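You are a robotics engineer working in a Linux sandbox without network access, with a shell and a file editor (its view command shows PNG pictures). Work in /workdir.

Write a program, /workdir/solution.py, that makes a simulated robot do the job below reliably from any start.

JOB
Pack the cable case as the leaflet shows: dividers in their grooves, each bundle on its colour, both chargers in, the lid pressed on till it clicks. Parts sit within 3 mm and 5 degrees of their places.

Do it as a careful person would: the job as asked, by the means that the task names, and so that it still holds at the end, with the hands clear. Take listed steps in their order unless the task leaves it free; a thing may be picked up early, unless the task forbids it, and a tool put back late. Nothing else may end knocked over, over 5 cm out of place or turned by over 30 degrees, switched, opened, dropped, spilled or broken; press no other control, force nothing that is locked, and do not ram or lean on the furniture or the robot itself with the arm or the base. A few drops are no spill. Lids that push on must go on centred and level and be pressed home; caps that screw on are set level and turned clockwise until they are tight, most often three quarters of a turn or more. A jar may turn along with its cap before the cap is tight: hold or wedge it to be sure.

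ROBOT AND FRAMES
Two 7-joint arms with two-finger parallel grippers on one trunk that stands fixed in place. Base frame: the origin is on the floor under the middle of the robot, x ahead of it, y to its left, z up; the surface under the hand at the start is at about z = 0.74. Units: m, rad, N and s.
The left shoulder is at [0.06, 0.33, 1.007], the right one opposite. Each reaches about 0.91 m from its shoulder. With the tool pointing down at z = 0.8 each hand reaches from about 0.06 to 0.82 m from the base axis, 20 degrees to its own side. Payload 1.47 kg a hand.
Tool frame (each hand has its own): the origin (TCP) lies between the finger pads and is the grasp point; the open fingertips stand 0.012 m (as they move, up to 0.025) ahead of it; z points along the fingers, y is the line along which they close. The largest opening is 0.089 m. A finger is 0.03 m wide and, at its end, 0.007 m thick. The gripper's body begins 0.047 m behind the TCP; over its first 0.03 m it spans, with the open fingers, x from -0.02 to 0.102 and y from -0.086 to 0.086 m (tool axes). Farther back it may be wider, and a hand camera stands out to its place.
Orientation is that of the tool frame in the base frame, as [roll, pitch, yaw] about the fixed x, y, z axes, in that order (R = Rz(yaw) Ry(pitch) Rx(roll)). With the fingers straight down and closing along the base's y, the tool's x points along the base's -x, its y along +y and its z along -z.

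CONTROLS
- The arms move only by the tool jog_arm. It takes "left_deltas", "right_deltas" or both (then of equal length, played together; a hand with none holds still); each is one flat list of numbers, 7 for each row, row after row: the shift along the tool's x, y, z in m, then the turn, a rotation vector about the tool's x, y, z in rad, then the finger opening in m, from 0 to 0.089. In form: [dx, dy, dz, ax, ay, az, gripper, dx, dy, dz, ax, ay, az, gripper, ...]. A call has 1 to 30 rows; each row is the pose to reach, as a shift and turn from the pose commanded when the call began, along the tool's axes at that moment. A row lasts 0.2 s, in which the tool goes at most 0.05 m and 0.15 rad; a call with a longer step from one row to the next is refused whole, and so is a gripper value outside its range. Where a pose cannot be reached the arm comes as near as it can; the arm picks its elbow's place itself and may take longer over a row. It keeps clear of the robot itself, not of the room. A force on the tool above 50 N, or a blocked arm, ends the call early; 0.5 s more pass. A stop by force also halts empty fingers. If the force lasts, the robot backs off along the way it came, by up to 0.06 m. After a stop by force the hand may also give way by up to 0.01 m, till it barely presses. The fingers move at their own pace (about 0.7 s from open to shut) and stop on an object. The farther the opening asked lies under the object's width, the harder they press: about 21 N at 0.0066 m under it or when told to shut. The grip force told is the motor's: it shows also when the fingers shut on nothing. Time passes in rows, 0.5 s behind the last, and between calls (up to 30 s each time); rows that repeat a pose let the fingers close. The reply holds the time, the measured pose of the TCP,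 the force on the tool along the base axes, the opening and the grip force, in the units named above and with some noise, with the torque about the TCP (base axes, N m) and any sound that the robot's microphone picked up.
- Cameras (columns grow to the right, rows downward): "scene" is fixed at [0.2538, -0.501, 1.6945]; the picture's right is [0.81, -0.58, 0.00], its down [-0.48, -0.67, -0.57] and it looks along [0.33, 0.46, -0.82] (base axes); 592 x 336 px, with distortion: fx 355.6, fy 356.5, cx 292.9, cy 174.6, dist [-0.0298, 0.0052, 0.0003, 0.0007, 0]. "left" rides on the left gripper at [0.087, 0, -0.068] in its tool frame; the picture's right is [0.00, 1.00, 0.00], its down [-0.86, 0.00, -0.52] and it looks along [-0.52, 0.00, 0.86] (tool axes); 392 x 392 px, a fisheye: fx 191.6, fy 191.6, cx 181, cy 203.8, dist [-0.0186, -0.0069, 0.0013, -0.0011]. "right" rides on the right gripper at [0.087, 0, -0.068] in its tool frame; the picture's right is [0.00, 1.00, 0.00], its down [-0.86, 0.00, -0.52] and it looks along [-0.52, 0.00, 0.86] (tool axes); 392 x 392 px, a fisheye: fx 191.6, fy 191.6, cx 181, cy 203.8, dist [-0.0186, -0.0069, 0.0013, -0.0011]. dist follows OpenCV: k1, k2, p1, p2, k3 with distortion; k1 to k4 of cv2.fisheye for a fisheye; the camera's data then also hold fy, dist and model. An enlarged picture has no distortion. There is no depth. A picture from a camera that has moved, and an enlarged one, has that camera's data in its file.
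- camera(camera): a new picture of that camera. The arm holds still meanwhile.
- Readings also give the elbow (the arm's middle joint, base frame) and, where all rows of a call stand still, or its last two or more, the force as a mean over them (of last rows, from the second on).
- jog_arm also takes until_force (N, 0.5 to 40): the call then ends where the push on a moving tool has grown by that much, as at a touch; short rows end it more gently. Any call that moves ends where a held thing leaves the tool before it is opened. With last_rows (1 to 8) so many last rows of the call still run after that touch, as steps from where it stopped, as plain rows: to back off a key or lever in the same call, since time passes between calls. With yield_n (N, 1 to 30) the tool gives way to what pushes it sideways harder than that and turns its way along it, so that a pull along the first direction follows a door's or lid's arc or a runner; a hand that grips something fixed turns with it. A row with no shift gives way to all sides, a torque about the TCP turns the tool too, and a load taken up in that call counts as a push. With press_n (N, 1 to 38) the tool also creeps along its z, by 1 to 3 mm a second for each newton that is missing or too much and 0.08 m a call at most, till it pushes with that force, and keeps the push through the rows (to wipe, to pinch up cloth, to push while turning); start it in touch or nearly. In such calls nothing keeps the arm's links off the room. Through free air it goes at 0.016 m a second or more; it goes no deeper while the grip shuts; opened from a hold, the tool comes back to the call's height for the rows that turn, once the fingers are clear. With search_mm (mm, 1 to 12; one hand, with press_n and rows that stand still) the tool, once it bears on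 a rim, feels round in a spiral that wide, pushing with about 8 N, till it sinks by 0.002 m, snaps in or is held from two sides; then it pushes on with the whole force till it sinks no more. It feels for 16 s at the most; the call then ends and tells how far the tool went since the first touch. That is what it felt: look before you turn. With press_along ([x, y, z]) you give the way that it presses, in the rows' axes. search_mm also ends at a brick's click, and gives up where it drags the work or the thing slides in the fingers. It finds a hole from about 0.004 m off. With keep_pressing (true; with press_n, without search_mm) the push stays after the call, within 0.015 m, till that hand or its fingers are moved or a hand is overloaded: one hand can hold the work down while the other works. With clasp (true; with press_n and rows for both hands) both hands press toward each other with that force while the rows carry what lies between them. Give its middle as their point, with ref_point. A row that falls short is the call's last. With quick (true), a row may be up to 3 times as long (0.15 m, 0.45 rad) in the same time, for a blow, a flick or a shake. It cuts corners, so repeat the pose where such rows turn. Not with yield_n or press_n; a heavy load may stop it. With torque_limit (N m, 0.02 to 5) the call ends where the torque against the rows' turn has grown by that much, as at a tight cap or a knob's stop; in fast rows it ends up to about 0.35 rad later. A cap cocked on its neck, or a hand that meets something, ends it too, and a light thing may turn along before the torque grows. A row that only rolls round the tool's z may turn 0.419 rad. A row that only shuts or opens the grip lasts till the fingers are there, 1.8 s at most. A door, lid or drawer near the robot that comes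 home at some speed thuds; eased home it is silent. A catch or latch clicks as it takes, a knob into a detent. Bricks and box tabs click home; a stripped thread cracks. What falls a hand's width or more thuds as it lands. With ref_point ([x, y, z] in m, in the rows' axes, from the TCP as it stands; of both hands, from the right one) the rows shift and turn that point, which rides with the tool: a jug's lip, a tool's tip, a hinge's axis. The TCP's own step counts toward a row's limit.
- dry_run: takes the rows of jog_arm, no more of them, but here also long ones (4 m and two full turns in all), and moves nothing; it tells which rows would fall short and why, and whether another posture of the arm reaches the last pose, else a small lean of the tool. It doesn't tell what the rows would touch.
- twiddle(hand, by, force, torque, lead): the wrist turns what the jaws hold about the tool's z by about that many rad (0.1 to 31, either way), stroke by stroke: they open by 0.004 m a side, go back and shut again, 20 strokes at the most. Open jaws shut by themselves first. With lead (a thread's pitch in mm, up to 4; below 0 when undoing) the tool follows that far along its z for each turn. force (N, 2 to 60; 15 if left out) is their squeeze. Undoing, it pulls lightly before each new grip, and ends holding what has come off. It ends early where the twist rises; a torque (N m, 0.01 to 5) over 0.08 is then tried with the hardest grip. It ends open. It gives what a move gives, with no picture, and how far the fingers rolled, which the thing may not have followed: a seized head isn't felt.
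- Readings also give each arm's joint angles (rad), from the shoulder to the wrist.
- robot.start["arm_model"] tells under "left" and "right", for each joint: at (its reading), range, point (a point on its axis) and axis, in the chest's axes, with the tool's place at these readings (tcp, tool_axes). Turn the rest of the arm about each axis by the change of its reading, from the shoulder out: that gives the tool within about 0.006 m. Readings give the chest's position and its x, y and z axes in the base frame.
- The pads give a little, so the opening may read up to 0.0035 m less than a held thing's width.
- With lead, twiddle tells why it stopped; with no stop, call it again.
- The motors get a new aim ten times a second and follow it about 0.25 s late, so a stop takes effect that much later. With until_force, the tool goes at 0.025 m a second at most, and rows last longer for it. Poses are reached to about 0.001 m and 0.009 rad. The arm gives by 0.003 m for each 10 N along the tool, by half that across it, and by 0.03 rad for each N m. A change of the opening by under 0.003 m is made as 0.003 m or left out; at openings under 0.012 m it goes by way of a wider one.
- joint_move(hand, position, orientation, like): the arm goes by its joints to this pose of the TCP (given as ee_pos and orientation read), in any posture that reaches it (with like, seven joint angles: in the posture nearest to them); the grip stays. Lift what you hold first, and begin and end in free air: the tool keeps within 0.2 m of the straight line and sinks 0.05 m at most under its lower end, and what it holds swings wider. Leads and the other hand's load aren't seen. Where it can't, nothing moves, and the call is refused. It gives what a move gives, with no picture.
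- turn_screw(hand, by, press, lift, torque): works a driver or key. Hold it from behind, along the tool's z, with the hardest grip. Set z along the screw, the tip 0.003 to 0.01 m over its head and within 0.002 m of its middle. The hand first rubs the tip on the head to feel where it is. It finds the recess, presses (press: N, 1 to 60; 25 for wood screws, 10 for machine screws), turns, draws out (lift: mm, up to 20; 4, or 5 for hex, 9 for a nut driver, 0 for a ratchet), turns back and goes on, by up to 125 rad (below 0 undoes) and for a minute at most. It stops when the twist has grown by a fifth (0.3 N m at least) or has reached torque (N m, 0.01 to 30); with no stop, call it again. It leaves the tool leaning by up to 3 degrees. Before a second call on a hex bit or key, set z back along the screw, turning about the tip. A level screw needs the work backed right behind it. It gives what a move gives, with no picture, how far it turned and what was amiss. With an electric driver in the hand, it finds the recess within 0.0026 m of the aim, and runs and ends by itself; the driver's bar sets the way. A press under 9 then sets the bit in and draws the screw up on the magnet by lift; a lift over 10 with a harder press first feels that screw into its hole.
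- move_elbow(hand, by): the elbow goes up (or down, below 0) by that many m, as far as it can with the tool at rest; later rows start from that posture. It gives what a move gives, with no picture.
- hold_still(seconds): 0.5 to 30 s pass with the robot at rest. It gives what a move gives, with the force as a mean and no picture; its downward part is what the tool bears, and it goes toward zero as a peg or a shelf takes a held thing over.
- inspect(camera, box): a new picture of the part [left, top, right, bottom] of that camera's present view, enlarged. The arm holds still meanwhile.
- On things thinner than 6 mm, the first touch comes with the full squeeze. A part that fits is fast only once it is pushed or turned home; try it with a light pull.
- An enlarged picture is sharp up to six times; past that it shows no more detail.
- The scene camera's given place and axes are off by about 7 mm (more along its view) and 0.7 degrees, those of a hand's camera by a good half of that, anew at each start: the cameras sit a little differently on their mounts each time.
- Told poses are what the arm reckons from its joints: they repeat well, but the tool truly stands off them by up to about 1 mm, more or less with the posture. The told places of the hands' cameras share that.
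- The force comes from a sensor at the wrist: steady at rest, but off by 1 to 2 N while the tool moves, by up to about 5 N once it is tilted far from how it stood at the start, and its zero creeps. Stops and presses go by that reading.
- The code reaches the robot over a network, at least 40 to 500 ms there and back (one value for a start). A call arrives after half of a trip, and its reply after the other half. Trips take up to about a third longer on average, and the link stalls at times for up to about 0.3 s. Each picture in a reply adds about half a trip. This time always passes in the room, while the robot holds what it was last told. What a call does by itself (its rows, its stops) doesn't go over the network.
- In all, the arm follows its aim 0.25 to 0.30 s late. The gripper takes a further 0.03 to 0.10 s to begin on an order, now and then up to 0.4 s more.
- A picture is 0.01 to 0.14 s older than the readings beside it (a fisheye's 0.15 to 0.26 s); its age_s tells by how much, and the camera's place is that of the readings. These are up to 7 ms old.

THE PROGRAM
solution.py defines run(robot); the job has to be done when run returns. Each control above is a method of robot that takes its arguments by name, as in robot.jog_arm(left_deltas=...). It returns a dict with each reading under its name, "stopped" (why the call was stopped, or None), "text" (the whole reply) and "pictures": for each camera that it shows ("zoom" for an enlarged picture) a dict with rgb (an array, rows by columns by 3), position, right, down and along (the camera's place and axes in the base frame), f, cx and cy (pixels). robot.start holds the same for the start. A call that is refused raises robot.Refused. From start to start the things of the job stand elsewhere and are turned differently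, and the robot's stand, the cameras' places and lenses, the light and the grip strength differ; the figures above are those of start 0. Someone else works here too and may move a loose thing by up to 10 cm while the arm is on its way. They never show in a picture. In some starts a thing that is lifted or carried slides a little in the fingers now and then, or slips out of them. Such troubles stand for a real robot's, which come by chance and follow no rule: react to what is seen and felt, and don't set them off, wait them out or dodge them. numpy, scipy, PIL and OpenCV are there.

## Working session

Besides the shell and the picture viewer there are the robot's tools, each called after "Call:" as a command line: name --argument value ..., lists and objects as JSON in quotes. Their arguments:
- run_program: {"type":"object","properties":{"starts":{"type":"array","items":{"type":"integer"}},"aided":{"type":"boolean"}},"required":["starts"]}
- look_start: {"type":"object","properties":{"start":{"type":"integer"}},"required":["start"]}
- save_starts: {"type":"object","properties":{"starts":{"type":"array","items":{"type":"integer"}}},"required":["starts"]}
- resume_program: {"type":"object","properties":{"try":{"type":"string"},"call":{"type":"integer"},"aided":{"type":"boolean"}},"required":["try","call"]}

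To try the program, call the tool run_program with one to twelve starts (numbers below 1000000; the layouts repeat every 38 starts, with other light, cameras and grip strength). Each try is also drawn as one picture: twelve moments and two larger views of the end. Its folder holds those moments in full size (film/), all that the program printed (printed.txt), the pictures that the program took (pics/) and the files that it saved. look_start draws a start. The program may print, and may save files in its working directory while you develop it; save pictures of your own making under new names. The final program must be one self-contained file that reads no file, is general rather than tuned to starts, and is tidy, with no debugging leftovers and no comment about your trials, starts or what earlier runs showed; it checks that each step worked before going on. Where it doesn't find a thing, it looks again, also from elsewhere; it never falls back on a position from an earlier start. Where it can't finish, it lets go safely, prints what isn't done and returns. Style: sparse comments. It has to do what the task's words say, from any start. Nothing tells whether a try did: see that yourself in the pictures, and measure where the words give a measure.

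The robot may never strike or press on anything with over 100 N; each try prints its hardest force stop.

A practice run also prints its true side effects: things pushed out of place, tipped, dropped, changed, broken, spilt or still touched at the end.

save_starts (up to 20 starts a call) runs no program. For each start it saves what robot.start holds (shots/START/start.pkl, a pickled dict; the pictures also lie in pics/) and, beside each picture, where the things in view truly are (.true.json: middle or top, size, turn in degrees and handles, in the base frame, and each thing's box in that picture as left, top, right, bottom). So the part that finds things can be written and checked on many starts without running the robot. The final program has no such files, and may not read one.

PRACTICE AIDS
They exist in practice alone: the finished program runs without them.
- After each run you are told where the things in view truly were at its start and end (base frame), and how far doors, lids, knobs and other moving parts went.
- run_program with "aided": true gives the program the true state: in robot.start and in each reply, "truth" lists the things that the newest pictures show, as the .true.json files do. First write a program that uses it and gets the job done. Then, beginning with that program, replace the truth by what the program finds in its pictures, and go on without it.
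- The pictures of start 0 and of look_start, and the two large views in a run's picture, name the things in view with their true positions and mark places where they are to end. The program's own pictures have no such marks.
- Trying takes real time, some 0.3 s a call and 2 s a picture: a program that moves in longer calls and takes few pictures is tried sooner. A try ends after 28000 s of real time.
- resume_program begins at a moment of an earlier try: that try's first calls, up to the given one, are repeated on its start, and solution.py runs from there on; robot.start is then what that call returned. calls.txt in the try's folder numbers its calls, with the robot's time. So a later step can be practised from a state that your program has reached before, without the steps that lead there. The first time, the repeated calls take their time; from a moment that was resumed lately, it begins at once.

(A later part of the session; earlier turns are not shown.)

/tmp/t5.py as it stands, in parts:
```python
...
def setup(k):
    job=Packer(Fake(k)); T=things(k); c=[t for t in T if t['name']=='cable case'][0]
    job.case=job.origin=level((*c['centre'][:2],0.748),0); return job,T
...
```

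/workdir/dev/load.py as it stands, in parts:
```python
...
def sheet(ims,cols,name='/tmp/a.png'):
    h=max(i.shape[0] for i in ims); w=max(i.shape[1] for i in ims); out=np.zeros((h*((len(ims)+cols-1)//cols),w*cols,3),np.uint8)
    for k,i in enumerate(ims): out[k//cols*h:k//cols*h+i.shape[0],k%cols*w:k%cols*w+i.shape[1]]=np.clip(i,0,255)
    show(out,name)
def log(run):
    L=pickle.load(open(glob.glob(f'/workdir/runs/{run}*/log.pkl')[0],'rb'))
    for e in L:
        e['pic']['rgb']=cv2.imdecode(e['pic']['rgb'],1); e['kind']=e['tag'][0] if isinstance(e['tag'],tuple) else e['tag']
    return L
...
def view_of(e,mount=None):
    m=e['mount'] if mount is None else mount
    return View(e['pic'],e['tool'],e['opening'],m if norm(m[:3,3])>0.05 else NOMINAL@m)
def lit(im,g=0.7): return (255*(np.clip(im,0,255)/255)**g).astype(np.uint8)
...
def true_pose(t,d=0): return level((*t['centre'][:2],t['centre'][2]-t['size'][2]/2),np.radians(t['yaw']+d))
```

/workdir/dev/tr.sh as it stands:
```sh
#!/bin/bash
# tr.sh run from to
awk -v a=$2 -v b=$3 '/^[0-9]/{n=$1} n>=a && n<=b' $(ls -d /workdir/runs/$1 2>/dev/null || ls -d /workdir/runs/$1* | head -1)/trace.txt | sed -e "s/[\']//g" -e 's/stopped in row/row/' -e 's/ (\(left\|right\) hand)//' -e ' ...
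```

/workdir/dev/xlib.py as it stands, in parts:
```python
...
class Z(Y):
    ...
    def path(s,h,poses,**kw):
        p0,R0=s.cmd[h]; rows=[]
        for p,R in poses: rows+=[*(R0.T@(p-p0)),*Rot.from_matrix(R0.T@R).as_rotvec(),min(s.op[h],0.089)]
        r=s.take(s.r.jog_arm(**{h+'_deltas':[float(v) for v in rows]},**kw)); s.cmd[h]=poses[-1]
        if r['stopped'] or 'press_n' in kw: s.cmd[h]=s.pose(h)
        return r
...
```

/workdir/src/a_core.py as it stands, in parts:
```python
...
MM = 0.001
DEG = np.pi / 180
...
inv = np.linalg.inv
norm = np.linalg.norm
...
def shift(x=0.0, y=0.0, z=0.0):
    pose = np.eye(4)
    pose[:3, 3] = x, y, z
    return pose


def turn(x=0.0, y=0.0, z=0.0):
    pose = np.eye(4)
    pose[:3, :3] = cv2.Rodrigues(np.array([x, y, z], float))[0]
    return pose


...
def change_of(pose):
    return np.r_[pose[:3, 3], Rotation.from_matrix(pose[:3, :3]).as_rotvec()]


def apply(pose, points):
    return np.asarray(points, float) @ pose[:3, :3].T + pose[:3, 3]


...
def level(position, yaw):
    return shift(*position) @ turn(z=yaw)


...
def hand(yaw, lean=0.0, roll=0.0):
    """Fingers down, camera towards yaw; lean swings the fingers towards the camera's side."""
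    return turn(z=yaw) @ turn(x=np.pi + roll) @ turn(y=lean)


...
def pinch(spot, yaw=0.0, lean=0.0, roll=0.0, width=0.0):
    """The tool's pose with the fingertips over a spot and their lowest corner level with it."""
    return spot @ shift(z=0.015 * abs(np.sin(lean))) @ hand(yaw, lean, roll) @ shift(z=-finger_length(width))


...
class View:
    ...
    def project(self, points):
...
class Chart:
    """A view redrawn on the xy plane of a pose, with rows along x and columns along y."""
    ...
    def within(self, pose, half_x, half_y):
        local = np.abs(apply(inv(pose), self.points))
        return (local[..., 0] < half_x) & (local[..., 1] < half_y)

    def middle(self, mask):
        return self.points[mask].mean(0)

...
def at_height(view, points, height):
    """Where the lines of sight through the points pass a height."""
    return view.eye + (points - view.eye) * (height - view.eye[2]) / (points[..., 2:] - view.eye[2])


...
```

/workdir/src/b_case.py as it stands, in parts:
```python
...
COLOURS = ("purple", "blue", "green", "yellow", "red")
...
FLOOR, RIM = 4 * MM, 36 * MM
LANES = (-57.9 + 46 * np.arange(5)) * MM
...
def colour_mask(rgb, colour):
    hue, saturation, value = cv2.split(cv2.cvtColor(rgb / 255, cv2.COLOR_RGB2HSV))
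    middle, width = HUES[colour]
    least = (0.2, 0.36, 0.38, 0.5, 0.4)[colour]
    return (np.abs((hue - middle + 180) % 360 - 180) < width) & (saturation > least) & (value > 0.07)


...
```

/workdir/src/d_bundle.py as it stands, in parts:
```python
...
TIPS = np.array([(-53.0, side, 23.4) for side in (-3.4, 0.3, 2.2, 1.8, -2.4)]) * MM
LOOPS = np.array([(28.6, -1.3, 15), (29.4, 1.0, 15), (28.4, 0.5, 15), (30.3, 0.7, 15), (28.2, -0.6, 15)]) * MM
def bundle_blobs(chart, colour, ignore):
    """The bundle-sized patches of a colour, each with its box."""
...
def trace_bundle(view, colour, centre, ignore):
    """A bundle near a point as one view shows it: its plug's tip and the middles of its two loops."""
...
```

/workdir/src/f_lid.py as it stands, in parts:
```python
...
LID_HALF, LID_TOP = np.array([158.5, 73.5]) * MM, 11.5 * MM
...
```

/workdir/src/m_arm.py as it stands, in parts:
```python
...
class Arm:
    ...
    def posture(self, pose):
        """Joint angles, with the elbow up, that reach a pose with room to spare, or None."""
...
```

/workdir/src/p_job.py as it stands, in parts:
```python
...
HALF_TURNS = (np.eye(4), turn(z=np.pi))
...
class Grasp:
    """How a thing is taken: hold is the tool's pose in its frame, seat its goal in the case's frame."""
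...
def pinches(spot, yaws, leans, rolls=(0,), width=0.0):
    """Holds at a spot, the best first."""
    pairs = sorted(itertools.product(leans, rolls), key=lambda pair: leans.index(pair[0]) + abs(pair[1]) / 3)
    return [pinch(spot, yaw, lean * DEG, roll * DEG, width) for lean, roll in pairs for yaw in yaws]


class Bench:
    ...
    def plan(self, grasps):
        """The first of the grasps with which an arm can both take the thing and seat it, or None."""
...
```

```bash
cd /workdir && ls runs | tr '\n' ' '; echo; grep -l "left the tool" runs/*/*.txt; grep -h -c . runs/02[5-9]*/printed.txt | tr '\n' ' '; for f in runs/02[5-9]*/printed.txt; do echo "== $f"; grep -E "slid|left the|GAVE" $f | head -8 | cut -c1-140; done
```

```text
002_start1 004_start4 005_start4 006_start4 007_start4 008_start4 009_start4 010_start4 010_start5 011_start4 011_start5 012_start4 012_start5 013_start4 013_start5 014_start4 014_start5 015_start4 015_start5 016_start0 016_start13 016_start14 016_start22 016_start7 017_start14 017_start5 018_start28 018_start6 019_start28 019_start6 020_start12 020_start16 020_start23 020_start27 020_start29 020_start35 020_start4 020_start66 020_start70 020_start8 021_start0 021_start14 021_start5 021_start6 022_start0 023_start0 023_start14 023_start5 023_start6 024_start0 024_start6 025_start0 025_start14 025_start5 026_start5 027_start14 027_start15 027_start3 027_start35 028_start14 029_start15 029_start27 029_start3 029_start35 029_start6 
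runs/010_start4/printed.txt
runs/021_start6/printed.txt
runs/021_start6/trace.txt
runs/029_start35/printed.txt
runs/029_start35/trace.txt
11 8 11 41 11 7 7 7 11 18 13 18 7 12 == runs/025_start0/printed.txt
  # slid 53 case divider [-3. -1. -0.] tilt 5 op 0.0028
  # slid 78 case divider [-3. -0.  0.] tilt 4 op 0.0028
  # slid 124 case divider [-4. -0.  0.] tilt 5 op 0.0028
  # slid 302 travel charger [-3. -2. -0.] tilt 1 op 0.036
GAVE UP it did not go in
== runs/025_start14/printed.txt
GAVE UP the right arm fell short
== runs/025_start5/printed.txt
== runs/026_start5/printed.txt
== runs/027_start14/printed.txt
GAVE UP the left arm fell short
== runs/027_start15/printed.txt
GAVE UP it found no way there; nothing moved
== runs/027_start3/printed.txt
GAVE UP it found no way there; nothing moved
== runs/027_start35/printed.txt
GAVE UP the case is out of reach
== runs/028_start14/printed.txt
== runs/029_start15/printed.txt
  # slid 205 cable bundle [ 3. -4. -5.] tilt 15 op 0.0116
  # slid 344 cable bundle [-17. -11.  10.] tilt 44 op 0.012
  # slid 345 cable bundle [-43.  -2.  -3.] tilt 83 op 0.0124
  # slid 389 cable bundle [-0. -6. -1.] tilt 21 op 0.012
  # slid 390 cable bundle [-4. -0.  5.] tilt 15 op 0.0116
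  # slid 402 cable bundle [ 0. 12.  0.] tilt 7 op 0.0116
  # slid 404 cable bundle [ 4. -1. -4.] tilt 1 op 0.0116
GAVE UP it did not go in
== runs/029_start27/printed.txt
  # slid 337 cable bundle [-3. -6.  1.] tilt 11 op 0.0115
  # slid 352 cable bundle [ 3.  3. -2.] tilt 6 op 0.0115
GAVE UP the lid was not found
== runs/029_start3/printed.txt
  # slid 235 cable bundle [-9. -8.  6.] tilt 27 op 0.0116
  # slid 236 cable bundle [-13.  -1.   7.] tilt 33 op 0.0116
  # slid 244 cable bundle [-4.  6.  2.] tilt 36 op 0.0112
  # slid 245 cable bundle [ 6.  1. -2.] tilt 29 op 0.0112
  # slid 298 cable bundle [ 3. -3. -3.] tilt 15 op 0.0116
GAVE UP the fingers met something
== runs/029_start35/printed.txt
  # 120 stopped (right hand): the held thing left the tool; the commanded pose is now the measured
  # slid 120 case divider [-44.  33.  68.] tilt 90 op 0.0
set_divider: the right arm stopped (right hand): the held thing left the tool; the commanded pose is now the measured one
GAVE UP the right arm fell short
== runs/029_start6/printed.txt
  # slid 212 cable bundle [ 2. -1. -4.] tilt 0 op 0.0131
GAVE UP the lid was not seen in the fingers
```

```bash
cd /workdir && cat runs/029_start35/printed.txt; grep -n "left the" runs/029_start35/trace.txt | cut -c1-50; n=$(grep "left the" runs/029_start35/trace.txt | cut -d' ' -f1 | head -1); dev/tr.sh 029_start35 $((n-8)) $((n+12))
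```

```text
  # 120 stopped (right hand): the held thing left the tool; the commanded pose is now the measured
  # slid 120 case divider [-44.  33.  68.] tilt 90 op 0.0
set_divider: the right arm stopped (right hand): the held thing left the tool; the commanded pose is now the measured one
  # at 120
GAVE UP the right arm fell short
probes 1a1b
2: 
126:120 t193.9 ['hover', 'travel', 'swing'] right 

112 t181.3 travel.swing right [ 72.7 -291.2 115.8] F[-0.2, -0.4, 0.3] el-0.27,-0.0 op0.0 g22.9 
113 t182.7 move.play right [ 73.1 -291.4 83.9] F[-0.3, -0.4, 0.3] el-0.27,0.0 op0.016 g0.0 
115 t184.2 move.play right [ 73.6 -291.2 69.5] F[-0.3, -0.4, 0.3] el-0.27,0.0 op0.016 g0.1 
116 t187.2 take.feel right [ 73.5 -291.1 44.3] F[-0.3, -0.4, 0.5] el-0.27,0.0 op0.016 g0.2 
117 t188.3 take.grip right [ 73.5 -291. 44.1] F[-0.7, -0.4, 0.5] el-0.27,0.0 op0.0027 g25.4 
118 t190.5 move.play right [ 73.5 -291.6 88.9] F[-0.5, -0.3, -0.1] el-0.27,0.0 op0.0027 g24.6 | divider [ 3.3 -0.4 29. ] yaw -90.0 tilt 0
119 t191.6 move.play right [ 73.6 -291.1 116.5] F[-0.5, -0.4, 0.2] el-0.28,0.0 op0.0027 g24.3 | divider [ 3.9 -0.5 28.7] yaw -90.0 tilt 0
120 t193.9 travel.swing right [ 59.9 -156.1 115.5] F[-2.3, 2.2, 0.3] el-0.22,0.0 op0.0 g22.3 stopped: the held thing left the tool | divider [-41. 32.2 96.6] yaw -110.0 tilt 90
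121 t195.1 move.play left [-215.8 140.9 230.9] F[0.2, -0.3, -0.1] el0.33,-0.0 op0.0139 g0.0 
122 t196.2 move.play right [ 63. -161.7 114.9] F[-0.4, -0.4, 0.3] el-0.22,-0.0 op0.0 g22.9 
```

```bash
cd /workdir && cat runs/021_start6/printed.txt | head -20; n=$(grep "left the" runs/021_start6/trace.txt | cut -d' ' -f1 | head -1); dev/tr.sh 021_start6 $((n-4)) $((n+2)); grep -n "left the" runs/010_start4/printed.txt | cut -c1-200; dev/tr.sh 029_start6 208 214; dev/tr.sh 029_start15 200 207;
```

```text
  # 19 stopped in row 14 (left hand): the force on the tool changed by as much as was asked; the commanded pose now lies on the row's line, as far along as t
  # 37 stopped in row 14 (right hand): the force on the tool changed by as much as was asked; the commanded pose now lies on the row's line, as far along as 
set_divider: the divider was not seen in the fingers
  # 50 stopped in row 15 (right hand): the held thing left the tool; the commanded pose is now the measured one
GAVE UP the right arm was stopped in row 15 (right hand): the held thing left the tool; the commanded pose is now the measured one
probes 
Traceback (most recent call last):
  File "solution.py", line 1339, in run
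    if R.last.get('truth'): print(verdict(R.last['truth']))
                                  ~~~~~~~^^^^^^^^^^^^^^^^^
  File "solution.py", line 1320, in verdict
    p = apply(inv(C), t['centre']) * 1000; a = t['yaw'] - yaw
                                               ~^^^^^^^
KeyError: 'yaw'

46 t116.4 take.move right [ -33.9 -292.5 89.3] F[-0.2, 0.2, 0.1] op0.0029 g20.6 | divider [ 6.4 0.3 27.3] yaw -90.0 tilt 0
47 t121.4 travel.move right [ -8.2 102.7 94.5] F[-0.1, -0.1, 0.0] op0.0029 g20.1 | divider [ 6.8 0.1 27.7] yaw -180.0 tilt 4
50 t126.7 travel.move right [ -28.6 -222.2 117.9] F[-0.5, -0.1, 0.1] op0.0 g18.2 row 15: the held thing left the tool; the commanded pose is now the measured one 
6: left t 13.7 [0.7248 0.2561 0.7961] [-0.0016 -0.002   3.1376] F [-0.2, 0.4, -0.1] M [-0.06, -0.02, 0.0] op 0.0 21.7 q [0.113, 0.883, -0.005, 1.229, 0.003, 1.031, 0.106] stopped in row 1 (left hand):
10: left t 19.0 [0.7351 0.2518 0.7986] [-0.0016  0.      3.1386] F [-0.1, 0.0, 0.0] M [-0.02, -0.02, 0.01] op 0.0 23.1 q [0.119, 0.927, -0.005, 1.141, 0.003, 1.073, 0.112] stopped in row 1 (left hand)
14: left t 24.2 [0.7378 0.2522 0.8003] [-0.0016 -0.002   3.1386] F [-0.1, -0.3, -0.5] M [0.05, -0.01, 0.0] op 0.0 22.6 q [0.117, 0.939, -0.003, 1.115, 0.002, 1.089, 0.11] stopped in row 1 (left hand):
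18: left t 33.4 [0.6924 0.2516 0.8053] [-0.0016 -0.004   3.1376] F [-0.2, -0.1, 0.0] M [0.01, -0.02, -0.01] op 0.0004 0.1 q [0.126, 0.747, -0.003, 1.44, 0.002, 0.958, 0.119] stopped in row 1 (left han

208 t378.4 probe.feel left [-50. -12.1 52.1] F[-0.7, -0.6, 1.2] el0.24,-0.0 op0.0112 g22.9 row 9: TOUCH | bundle [28.1 1. 56.7] yaw 0.0 tilt 0
209 t381.2 move.play left [-50. -11.9 86.6] F[-0.7, -0.4, 0.1] el0.25,0.0 op0.0112 g23.2 | bundle [27.8 0.2 57.1] yaw 1.0 tilt 0
210 t386.4 probe.feel left [-49.7 -11.7 62. ] F[-1.0, -0.6, 0.0] el0.24,-0.0 op0.0112 g23.0 | bundle [27.8 0.4 56.5] yaw 1.0 tilt 0
211 t389.4 probe.feel left [-49.4 -12.2 51.8] F[-0.8, -0.3, 2.7] el0.24,-0.0 op0.0112 g22.6 | bundle [28.4 0.9 56.7] yaw 1.0 tilt 0 | probe 3
212 t391.1 release.grip left [-49.2 -11.7 50.5] F[-1.0, -0.6, 0.7] el0.24,-0.0 op0.0131 g0.1 | bundle [28.1 -0.1 55. ] yaw 0.0 tilt 0
213 t393.4 move.play left [-49.5 -11.2 66.7] F[-1.0, -0.6, 0.5] el0.24,-0.0 op0.0131 g0.0 
214 t395.1 move.play left [-50. -11.9 95.9] F[-0.9, -0.6, 0.4] el0.25,0.0 op0.0304 g0.1 

200 t348.0 take.grip right [-151.4 -52.1 39.7] F[-0.3, -0.1, 0.9] el-0.29,-0.0 op0.0112 g27.8 
201 t350.2 move.play right [-151.1 -52.2 84.6] F[-0.3, -0.3, 0.0] el-0.32,-0.0 op0.0112 g27.7 | bundle [27.1 -2.1 57.2] yaw 88.0 tilt 0
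202 t351.6 move.play right [-150.9 -52.7 116.8] F[0.0, 0.0, 0.0] el-0.33,-0.0 op0.0112 g27.9 | bundle [28. -2.5 56.8] yaw 88.0 tilt 0
204 t357.0 swing.play right [-134.4 -56.1 106.4] F[0.2, 0.0, 0.1] el-0.32,0.1 op0.0112 g27.2 | bundle [27.7 -2.4 57.2] yaw 70.0 tilt 15
205 t362.0 swing.play right [-95.6 -41.9 106.1] F[-2.1, -0.3, 1.3] el-0.30,0.2 op0.0116 g27.4 | bundle [30. -6.1 52.7] yaw 41.0 tilt 15
206 t367.1 swing.play right [-61.8 0.4 113.2] F[-0.5, 0.0, 0.0] el-0.28,0.1 op0.0116 g27.7 | bundle [30. -5.5 53.4] yaw 14.0 tilt 5
207 t371.3 swing.play right [-53.1 30.9 116.8] F[0.0, -0.2, 0.1] el-0.27,0.1 op0.0116 g28.0 | bundle [30.1 -4.9 54. ] yaw 2.0 tilt 5
```

View /workdir/runs/029_start35/film.png

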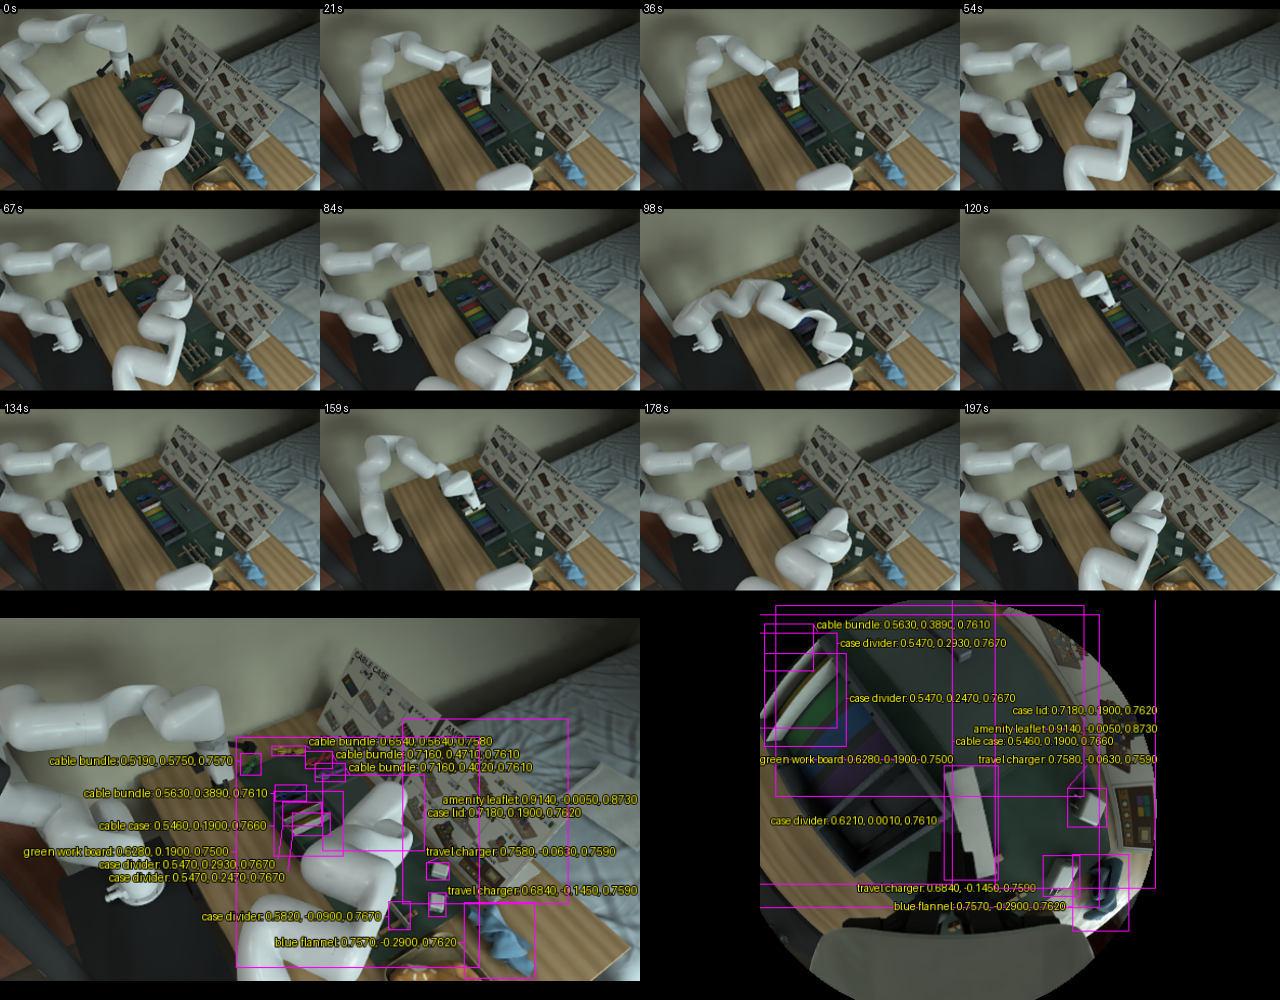

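```bash
cd /workdir && cat /tmp/t5.py; cat /tmp/t6.py; cat > /tmp/t7.py <<'E'
exec(open('/tmp/t5.py').read().split('\nfor ')[0])
job=setup(3)
if isinstance(job,tuple): job=job[0]
a=job.arms[1]; print(a.limits.T, job.case[:3,3], a.model_points)
for p,y in (((-.152,-.057,.117),90),((-.053,.08,.117),0)):
    T=job.case@shift(*p)@hand(y*DEG,30*DEG); print(a.posture(T))
E
python3 /tmp/t7.py
```

```text
exec(open('/workdir/dev/load.py').read())
class Fake:
    Refused=KeyError
    def __init__(s,k): s.start=pickle.load(open(f'/workdir/shots/{k}/start.pkl','rb'))
def setup(k):
    job=Packer(Fake(k)); T=things(k); c=[t for t in T if t['name']=='cable case'][0]
    job.case=job.origin=level((*c['centre'][:2],0.748),0); return job,T
if __name__=='__main__':
  for k in range(38):
    job,T=setup(k); out=[]
    for x,y in LOOKOUTS:
        p=apply(job.origin,(x,y,0)); arm=job.nearest(p)[0]
        out.append(next((str(l//10) for l in (11,21,31,41,51,1) if arm.reaches(arm.vantage(p,0.27,l*DEG))),'-'))
    o=[]
    for t in T:
        if t['name']=='cable bundle':
            P=true_pose(t); G=[]
            for lean in np.array([30, 25, 35, 20, 40]) * DEG:
                hold = pinch(shift(-0.0537 + 0.015 * np.cos(lean), 0, 0.0175), 0, lean); G.append(Grasp(P,hold,hold,shift(0,LANES[2],FLOOR)))
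            g=job.plan(G); o.append(g.arm.side[0] if g else 'A')
    print(k,job.case[:2,3],''.join(out),''.join(o),[a.posture(a.home) is not None for a in job.arms],end=' | ' if k%2==0 else '\n')
exec(open('/tmp/t5.py').read().split("if __name__")[0])
from collections import Counter
def desc(g):
    if g is None: return 'NONE'
    z=g.hold[:3,2]; return f"{g.arm.side[0]}{np.degrees(np.arcsin(abs(z[0]))):.0f}/{np.degrees(np.arcsin(abs(z[1]))):.0f}"
done=set(); C=Counter()
for k in range(38):
    job,T=setup(k); key=tuple(job.case[:2,3].round(2))
    places=lambda: [job.origin @ shift(-0.15, 0, TABLE - 0.748) @ turn(z=np.pi / 2+y*DEG) for y in (0,180,25,-25,155,-155)]
    if key not in done:
        done.add(key); o=[]
        D=sorted([t for t in T if t['name']=='case divider'],key=lambda t:t['centre'][0])
        for t in D:
            o.append(','.join(desc(job.plan(Grasp(true_pose(t)@end,h,shift(0,GROOVES[g],FLOOR)@way) for h in pinches(shift(-0.004, 0, 0.013), (0,), (15, 22, 8, 30, 0)) for end in HALF_TURNS for way in HALF_TURNS)).split('/')[0] for g in range(4)))
        t=[t for t in T if t['name']=='case lid'][0]; rough=level((*t['centre'][:2],0.748),np.pi/2); seat=shift(z=RIM) @ turn(z=np.pi / 2)
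        g=job.plan(Grasp(rough @ end, hold, seat @ way) for hold in pinches(shift(z=LID_TOP + 2 * MM), (0,), (10, 0, 20, 30, 40), ROLLS[:7]) for end in HALF_TURNS for way in HALF_TURNS if (rough @ end)[:3, 0] @ (job.case @ seat @ way)[:3, 0] > -0.1)
        print(k,np.array(key),o,'lid',desc(g))
    for t in T:
        if t['name']=='travel charger':
            P=true_pose(t,90)@shift(-0.0083)
            for pocket in range(2):
                seat=shift(0, BAY, FLOOR) @ HALF_TURNS[pocket] @ shift(-0.0393)
                H=lambda l,r: pinches(shift(0.001, 0, 0.012), (0, np.pi), l, r, 0.036)
                g=job.plan(Grasp(P,h,seat) for h in H((0,10,20),(0,)))
                if g is None:
                    pl=[p for p in places() if job.plan(Grasp(p,h,seat) for h in H((0,),(0,)))]
                    g=job.plan(Grasp(P,h,inv(job.case)@p) for h in H((0,10,20,30),ROLLS) for p in pl); C['aside '+desc(g)]+=1
                else: C[desc(g)]+=1
print(C)
0 [ 0.54 -0.01] 11111111 AAAAA [True, True] | 1 [0.55 0.04] 11111111 AAAAA [True, True]
2 [ 0.54 -0.01] 11111111 AAAAA [True, True] | 3 [ 0.54 -0.06] 11111111 AAAAA [True, True]
4 [0.55 0.04] 11111111 AAAAA [True, True] | 5 [ 0.54 -0.01] 11111111 AAAAA [True, True]
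6 [0.59 0.04] 11111111 AAAAA [True, True] | 7 [0.55 0.04] 11111111 AAAAA [True, True]
8 [0.59 0.04] 11111111 AAAAA [True, True] | 9 [ 0.54 -0.01] 11111111 AAAAA [True, True]
10 [0.59 0.04] 11111111 AAAAA [True, True] | 11 [ 0.59 -0.06] 11111111 AAAAA [True, True]
12 [0.55 0.09] 11111111 AAAAA [True, True] | 13 [ 0.54 -0.01] 11111111 AAAAA [True, True]
14 [0.55 0.09] 11111111 AAAAA [True, True] | 15 [ 0.54 -0.06] 11111111 AAAAA [True, True]
16 [0.59 0.09] 11111111 AAAAA [True, True] | 17 [ 0.54 -0.01] 11111111 AAAAA [True, True]
18 [ 0.59 -0.06] 11111111 AAAAA [True, True] | 19 [0.55 0.04] 11111111 AAAAA [True, True]
20 [0.55 0.09] 11111111 AAAAA [True, True] | 21 [ 0.59 -0.06] 11111111 AAAAA [True, True]
22 [ 0.54 -0.01] 11111111 AAAAA [True, True] | 23 [0.55 0.09] 11111111 AAAAA [True, True]
24 [0.59 0.04] 11111111 AAAAA [True, True] | 25 [ 0.54 -0.01] 11111111 AAAAA [True, True]
26 [0.55 0.04] 11111111 AAAAA [True, True] | 27 [ 0.59 -0.01] 11111111 AAAAA [True, True]
28 [0.55 0.09] 11111111 AAAAA [True, True] | 29 [ 0.54 -0.01] 11111111 AAAAA [True, True]
30 [ 0.59 -0.06] 11111111 AAAAA [True, True] | 31 [ 0.55 -0.06] 11111111 AAAAA [True, True]
32 [ 0.54 -0.06] 11111111 AAAAA [True, True] | 33 [ 0.59 -0.06] 11111111 AAAAA [True, True]
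34 [0.55 0.09] 11111111 AAAAA [True, True] | 35 [0.55 0.19] 11111111 AAAAA [True, True]
36 [0.55 0.04] 11111111 AAAAA [True, True] | 37 [ 0.59 -0.01] 11111111 AAAAA [True, True]
[[-3.05 -2.02 -3.05 -0.05 -3.05 -1.66 -3.05]
 [ 3.05  2.06  3.05  3.16  3.05  3.11  3.05]] [ 0.54 -0.06  0.75] [[ 0.06 -0.33  1.01]
 [ 0.06 -0.33  1.01]
 [ 0.01 -0.52  1.22]
 [ 0.05 -0.5   1.25]
 [ 0.32 -0.31  1.34]
 [ 0.32 -0.31  1.34]
 [ 0.38 -0.26  1.25]]
[ 0.4  -0.17  0.    2.62  0.85  0.66 -1.86]
[ 0.74  0.24  0.    2.17 -0.84  0.47  1.46]
```

```bash
cd /workdir && cat > /tmp/t8.py <<'E'
exec(open('/workdir/dev/load.py').read())
for r in sys.argv[1:]:
  for d in sorted(glob.glob(f'/workdir/runs/{r}*')):
    L=pickle.load(open(d+'/log.pkl','rb')); seen={}
    for e in L:
        T=e['truth'] or []; c=[t for t in T if t['name']=='cable case']
        if not c: continue
        c=c[0]; yaw=(c['yaw']+180)%180-90; C=level((*c['centre'][:2],0.748),np.radians(yaw))
        for t in T:
            if t['name']!='cable bundle': continue
            p=apply(inv(C),t['centre'])*1000
            if abs(p[0])<20 and abs(p[1])<150 and p[2]<22:
                k=np.abs(LANES*1000-p[1]).argmin(); seen[k]=f"({p[0]:.0f},{p[1]-LANES[k]*1000:.0f},{t['yaw']-yaw:.0f})"
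    print(os.path.basename(d),[seen.get(k) for k in range(5)], [l.strip()[12:] for l in open(d+'/trace.txt') if 'note bundle' in l])
E
python3 /tmp/t8.py 025 027 029; python3 -c "
import json;print([t for t in json.load(open('/workdir/shots/3/pics/000_scene.true.json'))['things'] if t['name'] in ('cable bundle','cable case')][:3])"
```

```text
025_start0 ['(-1,1,-2)', '(1,1,1)', '(-2,-0,1)', '(1,-0,2)', '(-0,-1,-1)'] ['[0.45 0.43 8.33]', '[ -1.03  -0.96 -17.99]', '[-0.72  0.62 12.12]', '[-1.64  0.51  9.74]', '[ 0.65 -0.03 -1.08]']
025_start14 ['(-2,2,-1)', '(-1,2,1)', '(-2,-1,1)', '(-1,-1,2)', '(0,1,-1)'] ['[-0.32  0.44  7.68]', '[ -0.24  -0.75 -12.82]', '[-0.15  0.18  3.94]', '[0.1  0.44 6.93]', '[-0.31  0.28  6.76]']
025_start5 ['(0,-0,-2)', '(0,1,2)', '(-1,-0,1)', '(1,-1,1)', '(2,0,-1)'] ['[-0.28  1.01 18.63]', '[-0.91  0.46  6.43]', '[  0.15  -0.72 -16.43]', '[-2.11  1.07 18.99]', '[-0.72  0.31  6.41]']
027_start14 ['(-2,2,0)', '(1,1,1)', '(-2,-1,2)', '(-1,-0,1)', '(1,-0,-1)'] ['[-0.4  -0.07 -0.44]', '[-1.92 -0.12 -1.78]', '[0.08 0.09 3.05]', '[-0.11  0.2   4.38]', '[-0.22 -0.22 -4.28]']
027_start15 [None, None, None, None, None] []
027_start3 ['(0,1,-2)', None, None, None, None] ['[-0.26  0.33  6.06]']
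027_start35 [None, None, None, None, None] []
029_start15 ['(0,1,0)', '(1,1,1)', '(2,-1,3)', None, None] ['[ 1.54  2.7  48.47]', '[-0.21 -0.33 -5.51]', '[-0.41 -0.2  -2.58]', '[ -4.92   5.2  108.1 ]', '[-1.1   0.51 10.15]', '[-0.92  0.19  4.06]']
029_start27 ['(1,2,1)', '(2,2,1)', '(1,-0,2)', '(3,-1,1)', '(1,2,-1)'] ['[ -0.54  -1.09 -19.17]', '[-0.67 -0.24 -5.05]', '[-0.08  0.42  7.26]', '[ -2.71   5.7  111.68]', '[ 0.14 -0.43 -7.46]']
029_start3 ['(-0,1,2)', '(-2,2,2)', '(-1,1,2)', '(-1,1,1)', '(-2,2,0)'] ['[ 0.35 -0.17 -3.98]', '[ 0.86  1.99 37.41]', '[-1.12  1.87 36.26]', '[-0.44  0.22  6.99]', '[-0.02 -0.52 -9.59]']
029_start35 [None, None, None, None, None] []
029_start6 ['(-2,2,-2)', '(3,2,0)', '(-1,-0,1)', '(2,-0,1)', '(1,-0,-2)'] ['[ 0.37  0.57 10.33]', '[ -2.89  -0.82 -15.3 ]', '[ 0.32 -0.19 -4.9 ]', '[ -0.9   -0.56 -10.41]', '[-0.01  0.01 -0.35]']
[{'name': 'cable bundle', 'centre': [0.716, 0.221, 0.761], 'size': [0.112, 0.031, 0.026], 'yaw': 3.0, 'tilt': 0, 'foot_top_z': [0.748, 0.774], 'box': [297, 133, 307, 141]}, {'name': 'cable bundle', 'centre': [0.705, 0.29, 0.761], 'size': [0.111, 0.033, 0.026], 'yaw': -2.0, 'tilt': 0, 'foot_top_z': [0.747, 0.774], 'box': [291, 126, 298, 133]}, {'name': 'cable bundle', 'centre': [0.601, 0.319, 0.757], 'size': [0.111, 0.033, 0.026], 'yaw': 73.0, 'tilt': 20, 'foot_top_z': [0.735, 0.778]}]
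```

```bash
cd /workdir && cat > /tmp/t9.py <<'E'
exec(open('/workdir/dev/load.py').read())
ims=[]
for r in ('029_start6','029_start27','025_start14'):
    L=log(r); E=[e for e in L if e['stack'][-2:]==['lower_bundle','look']]
    for e in E[:5]: ims.append(cv2.resize(lit(e['pic']['rgb']),(300,300),interpolation=cv2.INTER_AREA))
    print(E[0]['pic']['rgb'].shape, E[0]['pic']['f'])
sheet(ims,5)
E
python3 /tmp/t9.py
```

```text
Traceback (most recent call last):
  File "/tmp/t9.py", line 6, in <module>
    print(E[0]['pic']['rgb'].shape, E[0]['pic']['f'])
          ~^^^
IndexError: list index out of range
```

View /tmp/a.png

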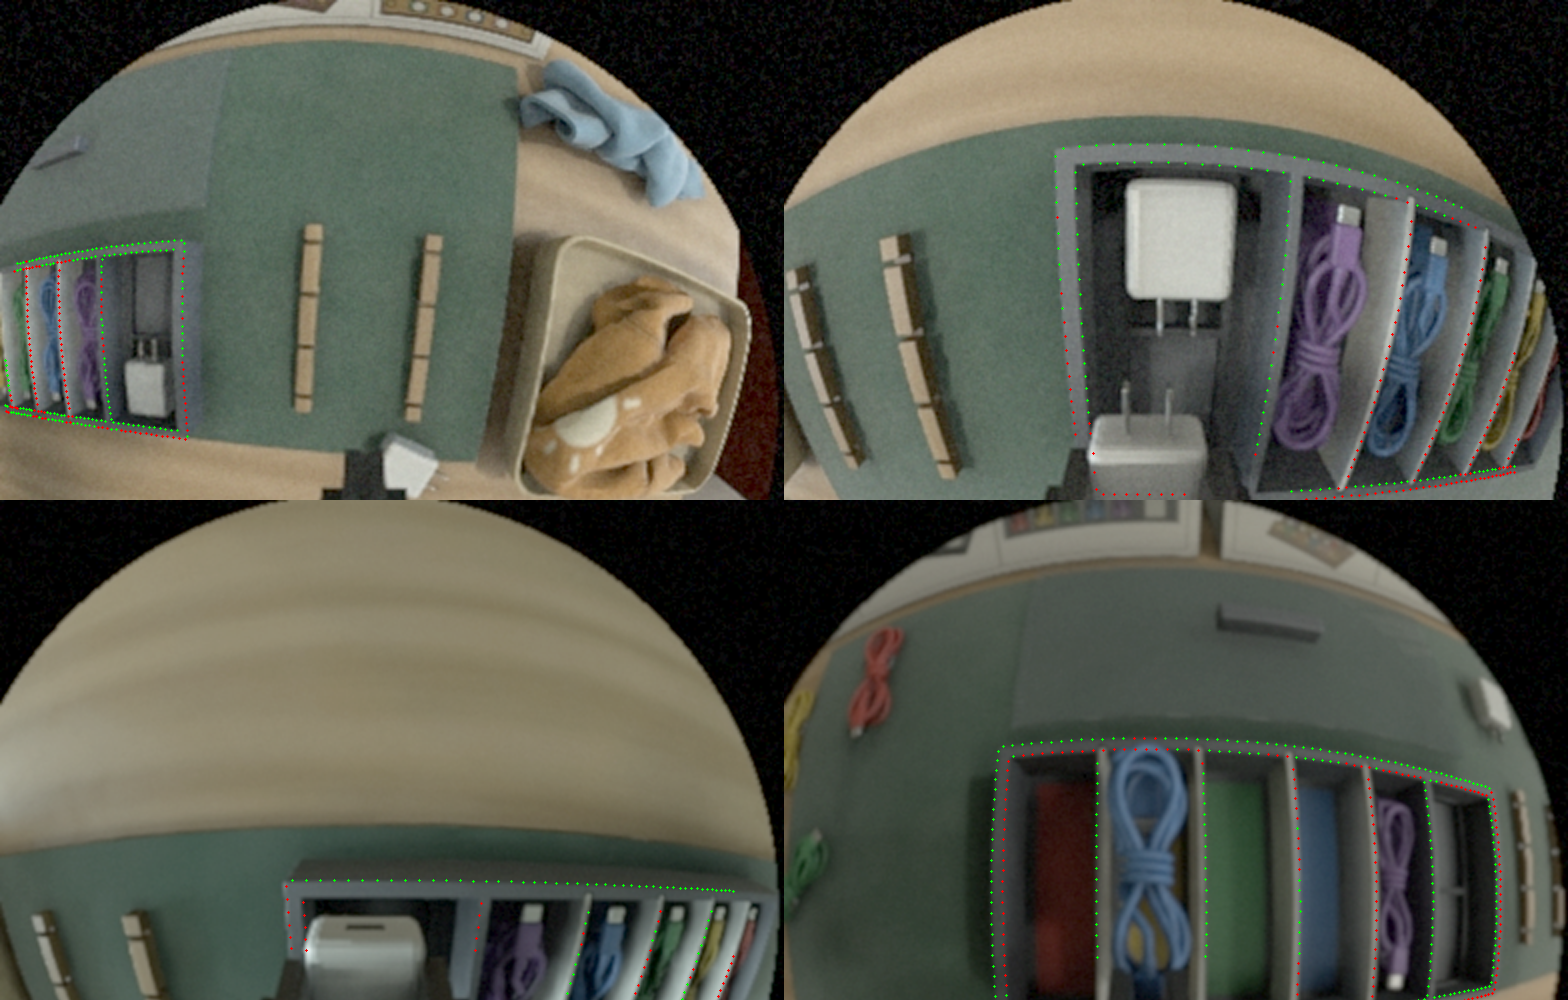

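```bash
cd /workdir && sed -i "s/e\['stack'\]\[-2:\]==\['lower_bundle','look'\]/'lower_bundle' in e['stack'] and 'hover' not in e['stack']/" /tmp/t9.py && python3 /tmp/t9.py
```

```text
(392, 392, 3) 282.4
(392, 392, 3) 301.4
(392, 392, 3) 318.9
```

View /tmp/a.png

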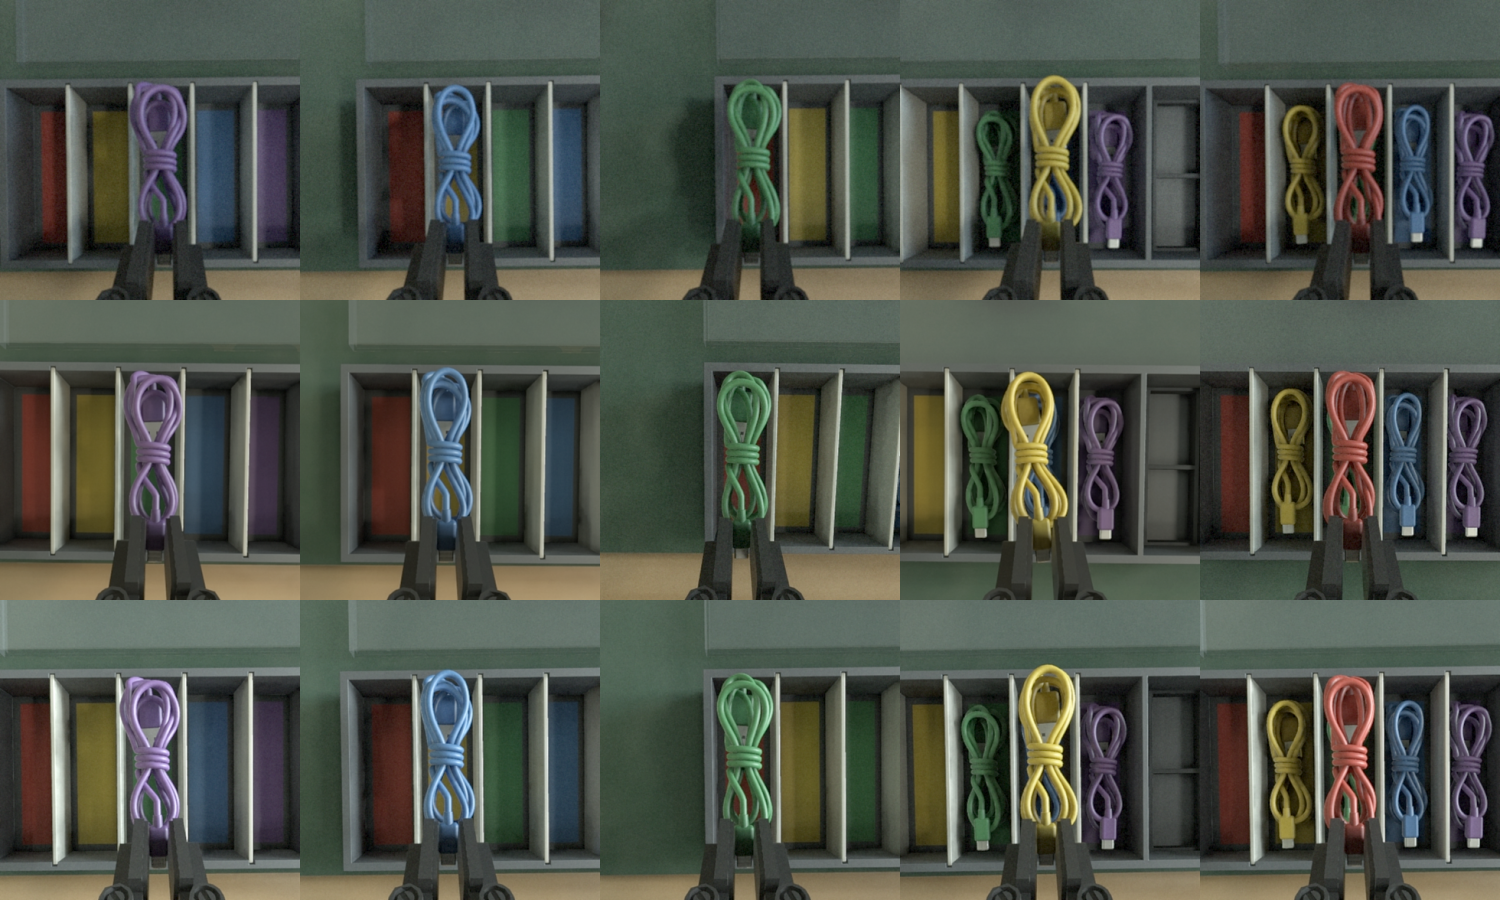

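```bash
cd /workdir && cat > /tmp/t10.py <<'E'
exec(open('/workdir/dev/load.py').read())
from collections import defaultdict
A=defaultdict(list);B=defaultdict(list)
for d in sorted(glob.glob('/workdir/runs/02[579]*')):
    L=log(os.path.basename(d)+'/' if False else os.path.basename(d)) if False else pickle.load(open(d+'/log.pkl','rb'))
    for e in L:
        st=e['stack']
        if 'lay_bundle' not in st or not e['truth']: continue
        hand_='lower_bundle' in st and 'hover' not in st and 'recover' not in st
        if not(hand_ or 'sight' in st): continue
        e['pic']['rgb']=cv2.imdecode(e['pic']['rgb'],1); v=view_of(e)
        bs=[t for t in e['truth'] if t['name']=='cable bundle']
        if not bs: continue
        t=min(bs,key=lambda t:norm(v.project(np.array(t['centre']))-196)+(0 if not hand_ else 1e4*(t['centre'][2]<0.79)))
        if t['tilt']>2: continue
        P=true_pose(t); 
        ch=Chart(v,P@shift(z=0.015),0.08,0.04,0.7*MM)
        c=int(np.argmax([(colour_mask(ch.rgb,k)&ch.within(P,0.05,0.012)).sum()*(0.6 if k==2 else 1) for k in range(5)]))
        if hand_:
            blob,_=next(bundle_blobs(ch,c,~ch.within(P,0.075,0.032)),(None,None))
            if blob is None: continue
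            B[c].append(apply(inv(P),ch.middle(blob&(ch.x>2*MM)))[:2]*1000)
        else:
            tr=trace_bundle(v,c,apply(P,(0,0,0.015)),lambda ch: np.zeros(ch.x.shape,bool))
            if tr is None: continue
            A[c].append(np.r_[apply(inv(P),at_height(v,tr[0],P[2,3]+0.0234))[:2],apply(inv(P),tr[2])[:2]]*1000)
for c in range(5):
    a=np.array(A[c]); b=np.array(B[c]); print(COLOURS[c],len(a),np.median(a,0),a.std(0),'| model',TIPS[c][:2]*1000,LOOPS[c][:2]*1000,'| hand',len(b),np.median(b,0),b.std(0))
E
python3 /tmp/t10.py
```

```text
purple 15 [-52.66  -3.04  28.79  -0.73] [0.59 0.46 0.63 1.03] | model [-53.   -3.4] [28.6 -1.3] | hand 8 [29.22 -1.33] [0.36 1.04]
blue 19 [-53.08   0.59  28.5    1.49] [0.38 0.47 0.88 0.41] | model [-53.    0.3] [29.4  1. ] | hand 6 [29.14  0.49] [0.32 0.47]
green 7 [-52.48   2.59  28.79   0.73] [0.38 0.87 0.41 0.9 ] | model [-53.    2.2] [28.4  0.5] | hand 6 [28.9   1.06] [0.2  0.56]
yellow 12 [-52.64   1.62  30.72  -0.16] [0.52 0.39 1.62 0.36] | model [-53.    1.8] [30.3  0.7] | hand 7 [29.87  0.48] [0.29 0.67]
red 7 [-53.42  -1.81  27.84  -0.22] [0.39 0.42 0.4  0.39] | model [-53.   -2.4] [28.2 -0.6] | hand 7 [28.19 -0.39] [0.38 0.79]
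```

```bash
cd /workdir && cat > /tmp/t11.py <<'E'
exec(open('/workdir/dev/load.py').read())
ims=[]
for r,i in (('029_start6',1),('027_start14',1),('025_start5',3),('025_start0',3)):
    L=log(r); e=[e for e in L if 'lower_bundle' in e['stack'] and 'hover' not in e['stack']][i]
    v=view_of(e); t=max([t for t in e['truth'] if t['name']=='cable bundle'],key=lambda t:t['centre'][2]); P=true_pose(t)
    tip=TIPS[i]; lean=30*DEG; hold=pinch(shift(tip[0]-0.7*MM+0.015*np.cos(lean),0.85*tip[1],tip[2]-5.9*MM),0,lean); C=e['tool']@inv(hold)
    print(e['n'],t, change_of(inv(C)@P)*1000)
    ch=Chart(v,C@shift(z=0.015),0.08,0.04,0.7*MM); blob,_=next(bundle_blobs(ch,i,~ch.within(C,0.075,0.032)))
    print(apply(inv(C),ch.middle(blob&(ch.x>2*MM)))*1000)
    im=lit(ch.rgb); im2=im.copy(); im2[blob]=im2[blob]//2+(120,0,120); ims+=[cv2.resize(a[::-1,::-1],None,fx=1.6,fy=1.6) for a in(im,im2)]
sheet(ims,8)
E
python3 /tmp/t11.py
```

```text
204 {'name': 'cable bundle', 'centre': [0.594, 0.12, 0.806], 'size': [0.112, 0.032, 0.026], 'yaw': -1.0, 'tilt': 4, 'foot_top_z': [0.79, 0.823]} [ -1.88  -1.    -5.12  -1.39   1.39 -13.25]
[26.57 -0.25 15.  ]
310 {'name': 'cable bundle', 'centre': [0.548, 0.172, 0.808], 'size': [0.112, 0.032, 0.026], 'yaw': 0.0, 'tilt': 2, 'foot_top_z': [0.793, 0.823]} [-0.98 -0.1  -2.32 -0.36 -0.6   8.8 ]
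[27.52  0.84 15.  ]
238 {'name': 'cable bundle', 'centre': [0.545, -0.017, 0.809], 'size': [0.111, 0.033, 0.026], 'yaw': 0.0, 'tilt': 3, 'foot_top_z': [0.794, 0.824]} [-1.27  0.22 -2.17  3.09 -1.64 27.79]
[28.21  2.3  15.  ]
253 {'name': 'cable bundle', 'centre': [0.549, -0.021, 0.809], 'size': [0.111, 0.033, 0.026], 'yaw': 1.0, 'tilt': 2, 'foot_top_z': [0.794, 0.824]} [-1.18  1.95 -2.03 -0.48  3.41 20.16]
[28.68  1.51 15.  ]
```

```bash
cd /workdir && cat > /tmp/t12.py <<'E'
exec(open('/tmp/t5.py').read().split("if __name__")[0])
done=set()
for k in range(38):
    job,T=setup(k); key=tuple(job.case[:2,3].round(2))
    if key in done: continue
    done.add(key); o=[]
    seat=shift(z=RIM) @ turn(z=np.pi / 2)
    for x,y in [(0.1735,0)]+[(0.162,y) for y in (0.04,-0.04,0.08,-0.08,0.12,-0.12,0.16,-0.16)]:
        rough=job.case@shift(x,y)@turn(z=np.pi/2)
        g=job.plan(Grasp(rough @ end, hold, seat @ way) for hold in pinches(shift(z=LID_TOP + 2 * MM), (0,), (10, 0, 20, 30, 40)) for end in HALF_TURNS for way in HALF_TURNS if (rough @ end)[:3, 0] @ (job.case @ seat @ way)[:3, 0] > -0.1)
        o.append(f"{y}:"+('-' if g is None else g.arm.side[0]+'%.0f'%np.degrees(np.arcsin(g.hold[0,2]))))
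    print(k,key,' '.join(o))
print([t for t in T if t['name'] in('case lid','green work board')], job.case[:2,3])
E
python3 /tmp/t12.py
```

```text
0 (np.float64(0.54), np.float64(-0.01)) 0:r20 0.04:l10 -0.04:r10 0.08:l10 -0.08:r10 0.12:l10 -0.12:r10 0.16:l10 -0.16:r10
1 (np.float64(0.55), np.float64(0.04)) 0:l10 0.04:l10 -0.04:r10 0.08:l10 -0.08:r10 0.12:l10 -0.12:r10 0.16:l10 -0.16:r10
3 (np.float64(0.54), np.float64(-0.06)) 0:r10 0.04:r10 -0.04:r10 0.08:l10 -0.08:r10 0.12:l10 -0.12:r10 0.16:l10 -0.16:r10
6 (np.float64(0.6), np.float64(0.04)) 0:- 0.04:l30 -0.04:l40 0.08:l20 -0.08:r40 0.12:l10 -0.12:r30 0.16:l10 -0.16:r20
11 (np.float64(0.59), np.float64(-0.06)) 0:r40 0.04:r40 -0.04:r20 0.08:l40 -0.08:r20 0.12:l30 -0.12:r10 0.16:l20 -0.16:r10
12 (np.float64(0.55), np.float64(0.09)) 0:l10 0.04:l10 -0.04:l10 0.08:l10 -0.08:l10 0.12:l10 -0.12:r10 0.16:l10 -0.16:r10
16 (np.float64(0.6), np.float64(0.09)) 0:l40 0.04:l20 -0.04:l30 0.08:l10 -0.08:l40 0.12:l10 -0.12:r40 0.16:l10 -0.16:r30
27 (np.float64(0.59), np.float64(-0.01)) 0:- 0.04:l40 -0.04:r30 0.08:l30 -0.08:r30 0.12:l20 -0.12:r20 0.16:l10 -0.16:r10
30 (np.float64(0.6), np.float64(-0.06)) 0:- 0.04:r40 -0.04:r20 0.08:l40 -0.08:r20 0.12:l30 -0.12:r10 0.16:l20 -0.16:r10
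31 (np.float64(0.55), np.float64(-0.06)) 0:r10 0.04:r10 -0.04:r10 0.08:l10 -0.08:r10 0.12:l10 -0.12:r10 0.16:l10 -0.16:r10
35 (np.float64(0.55), np.float64(0.19)) 0:l10 0.04:l10 -0.04:l10 0.08:l10 -0.08:l10 0.12:l10 -0.12:l10 0.16:l10 -0.16:l10
[{'name': 'case lid', 'centre': [0.768, -0.01, 0.762], 'size': [0.317, 0.147, 0.029], 'yaw': -90.0, 'tilt': 0, 'foot_top_z': [0.748, 0.777], 'box': [229, 89, 360, 159]}, {'name': 'green work board', 'centre': [0.678, -0.01, 0.75], 'size': [0.76, 0.335, 0.02], 'yaw': -90.0, 'tilt': 0, 'foot_top_z': [0.74, 0.76], 'box': [145, 79, 460, 244]}] [ 0.59 -0.01]
```

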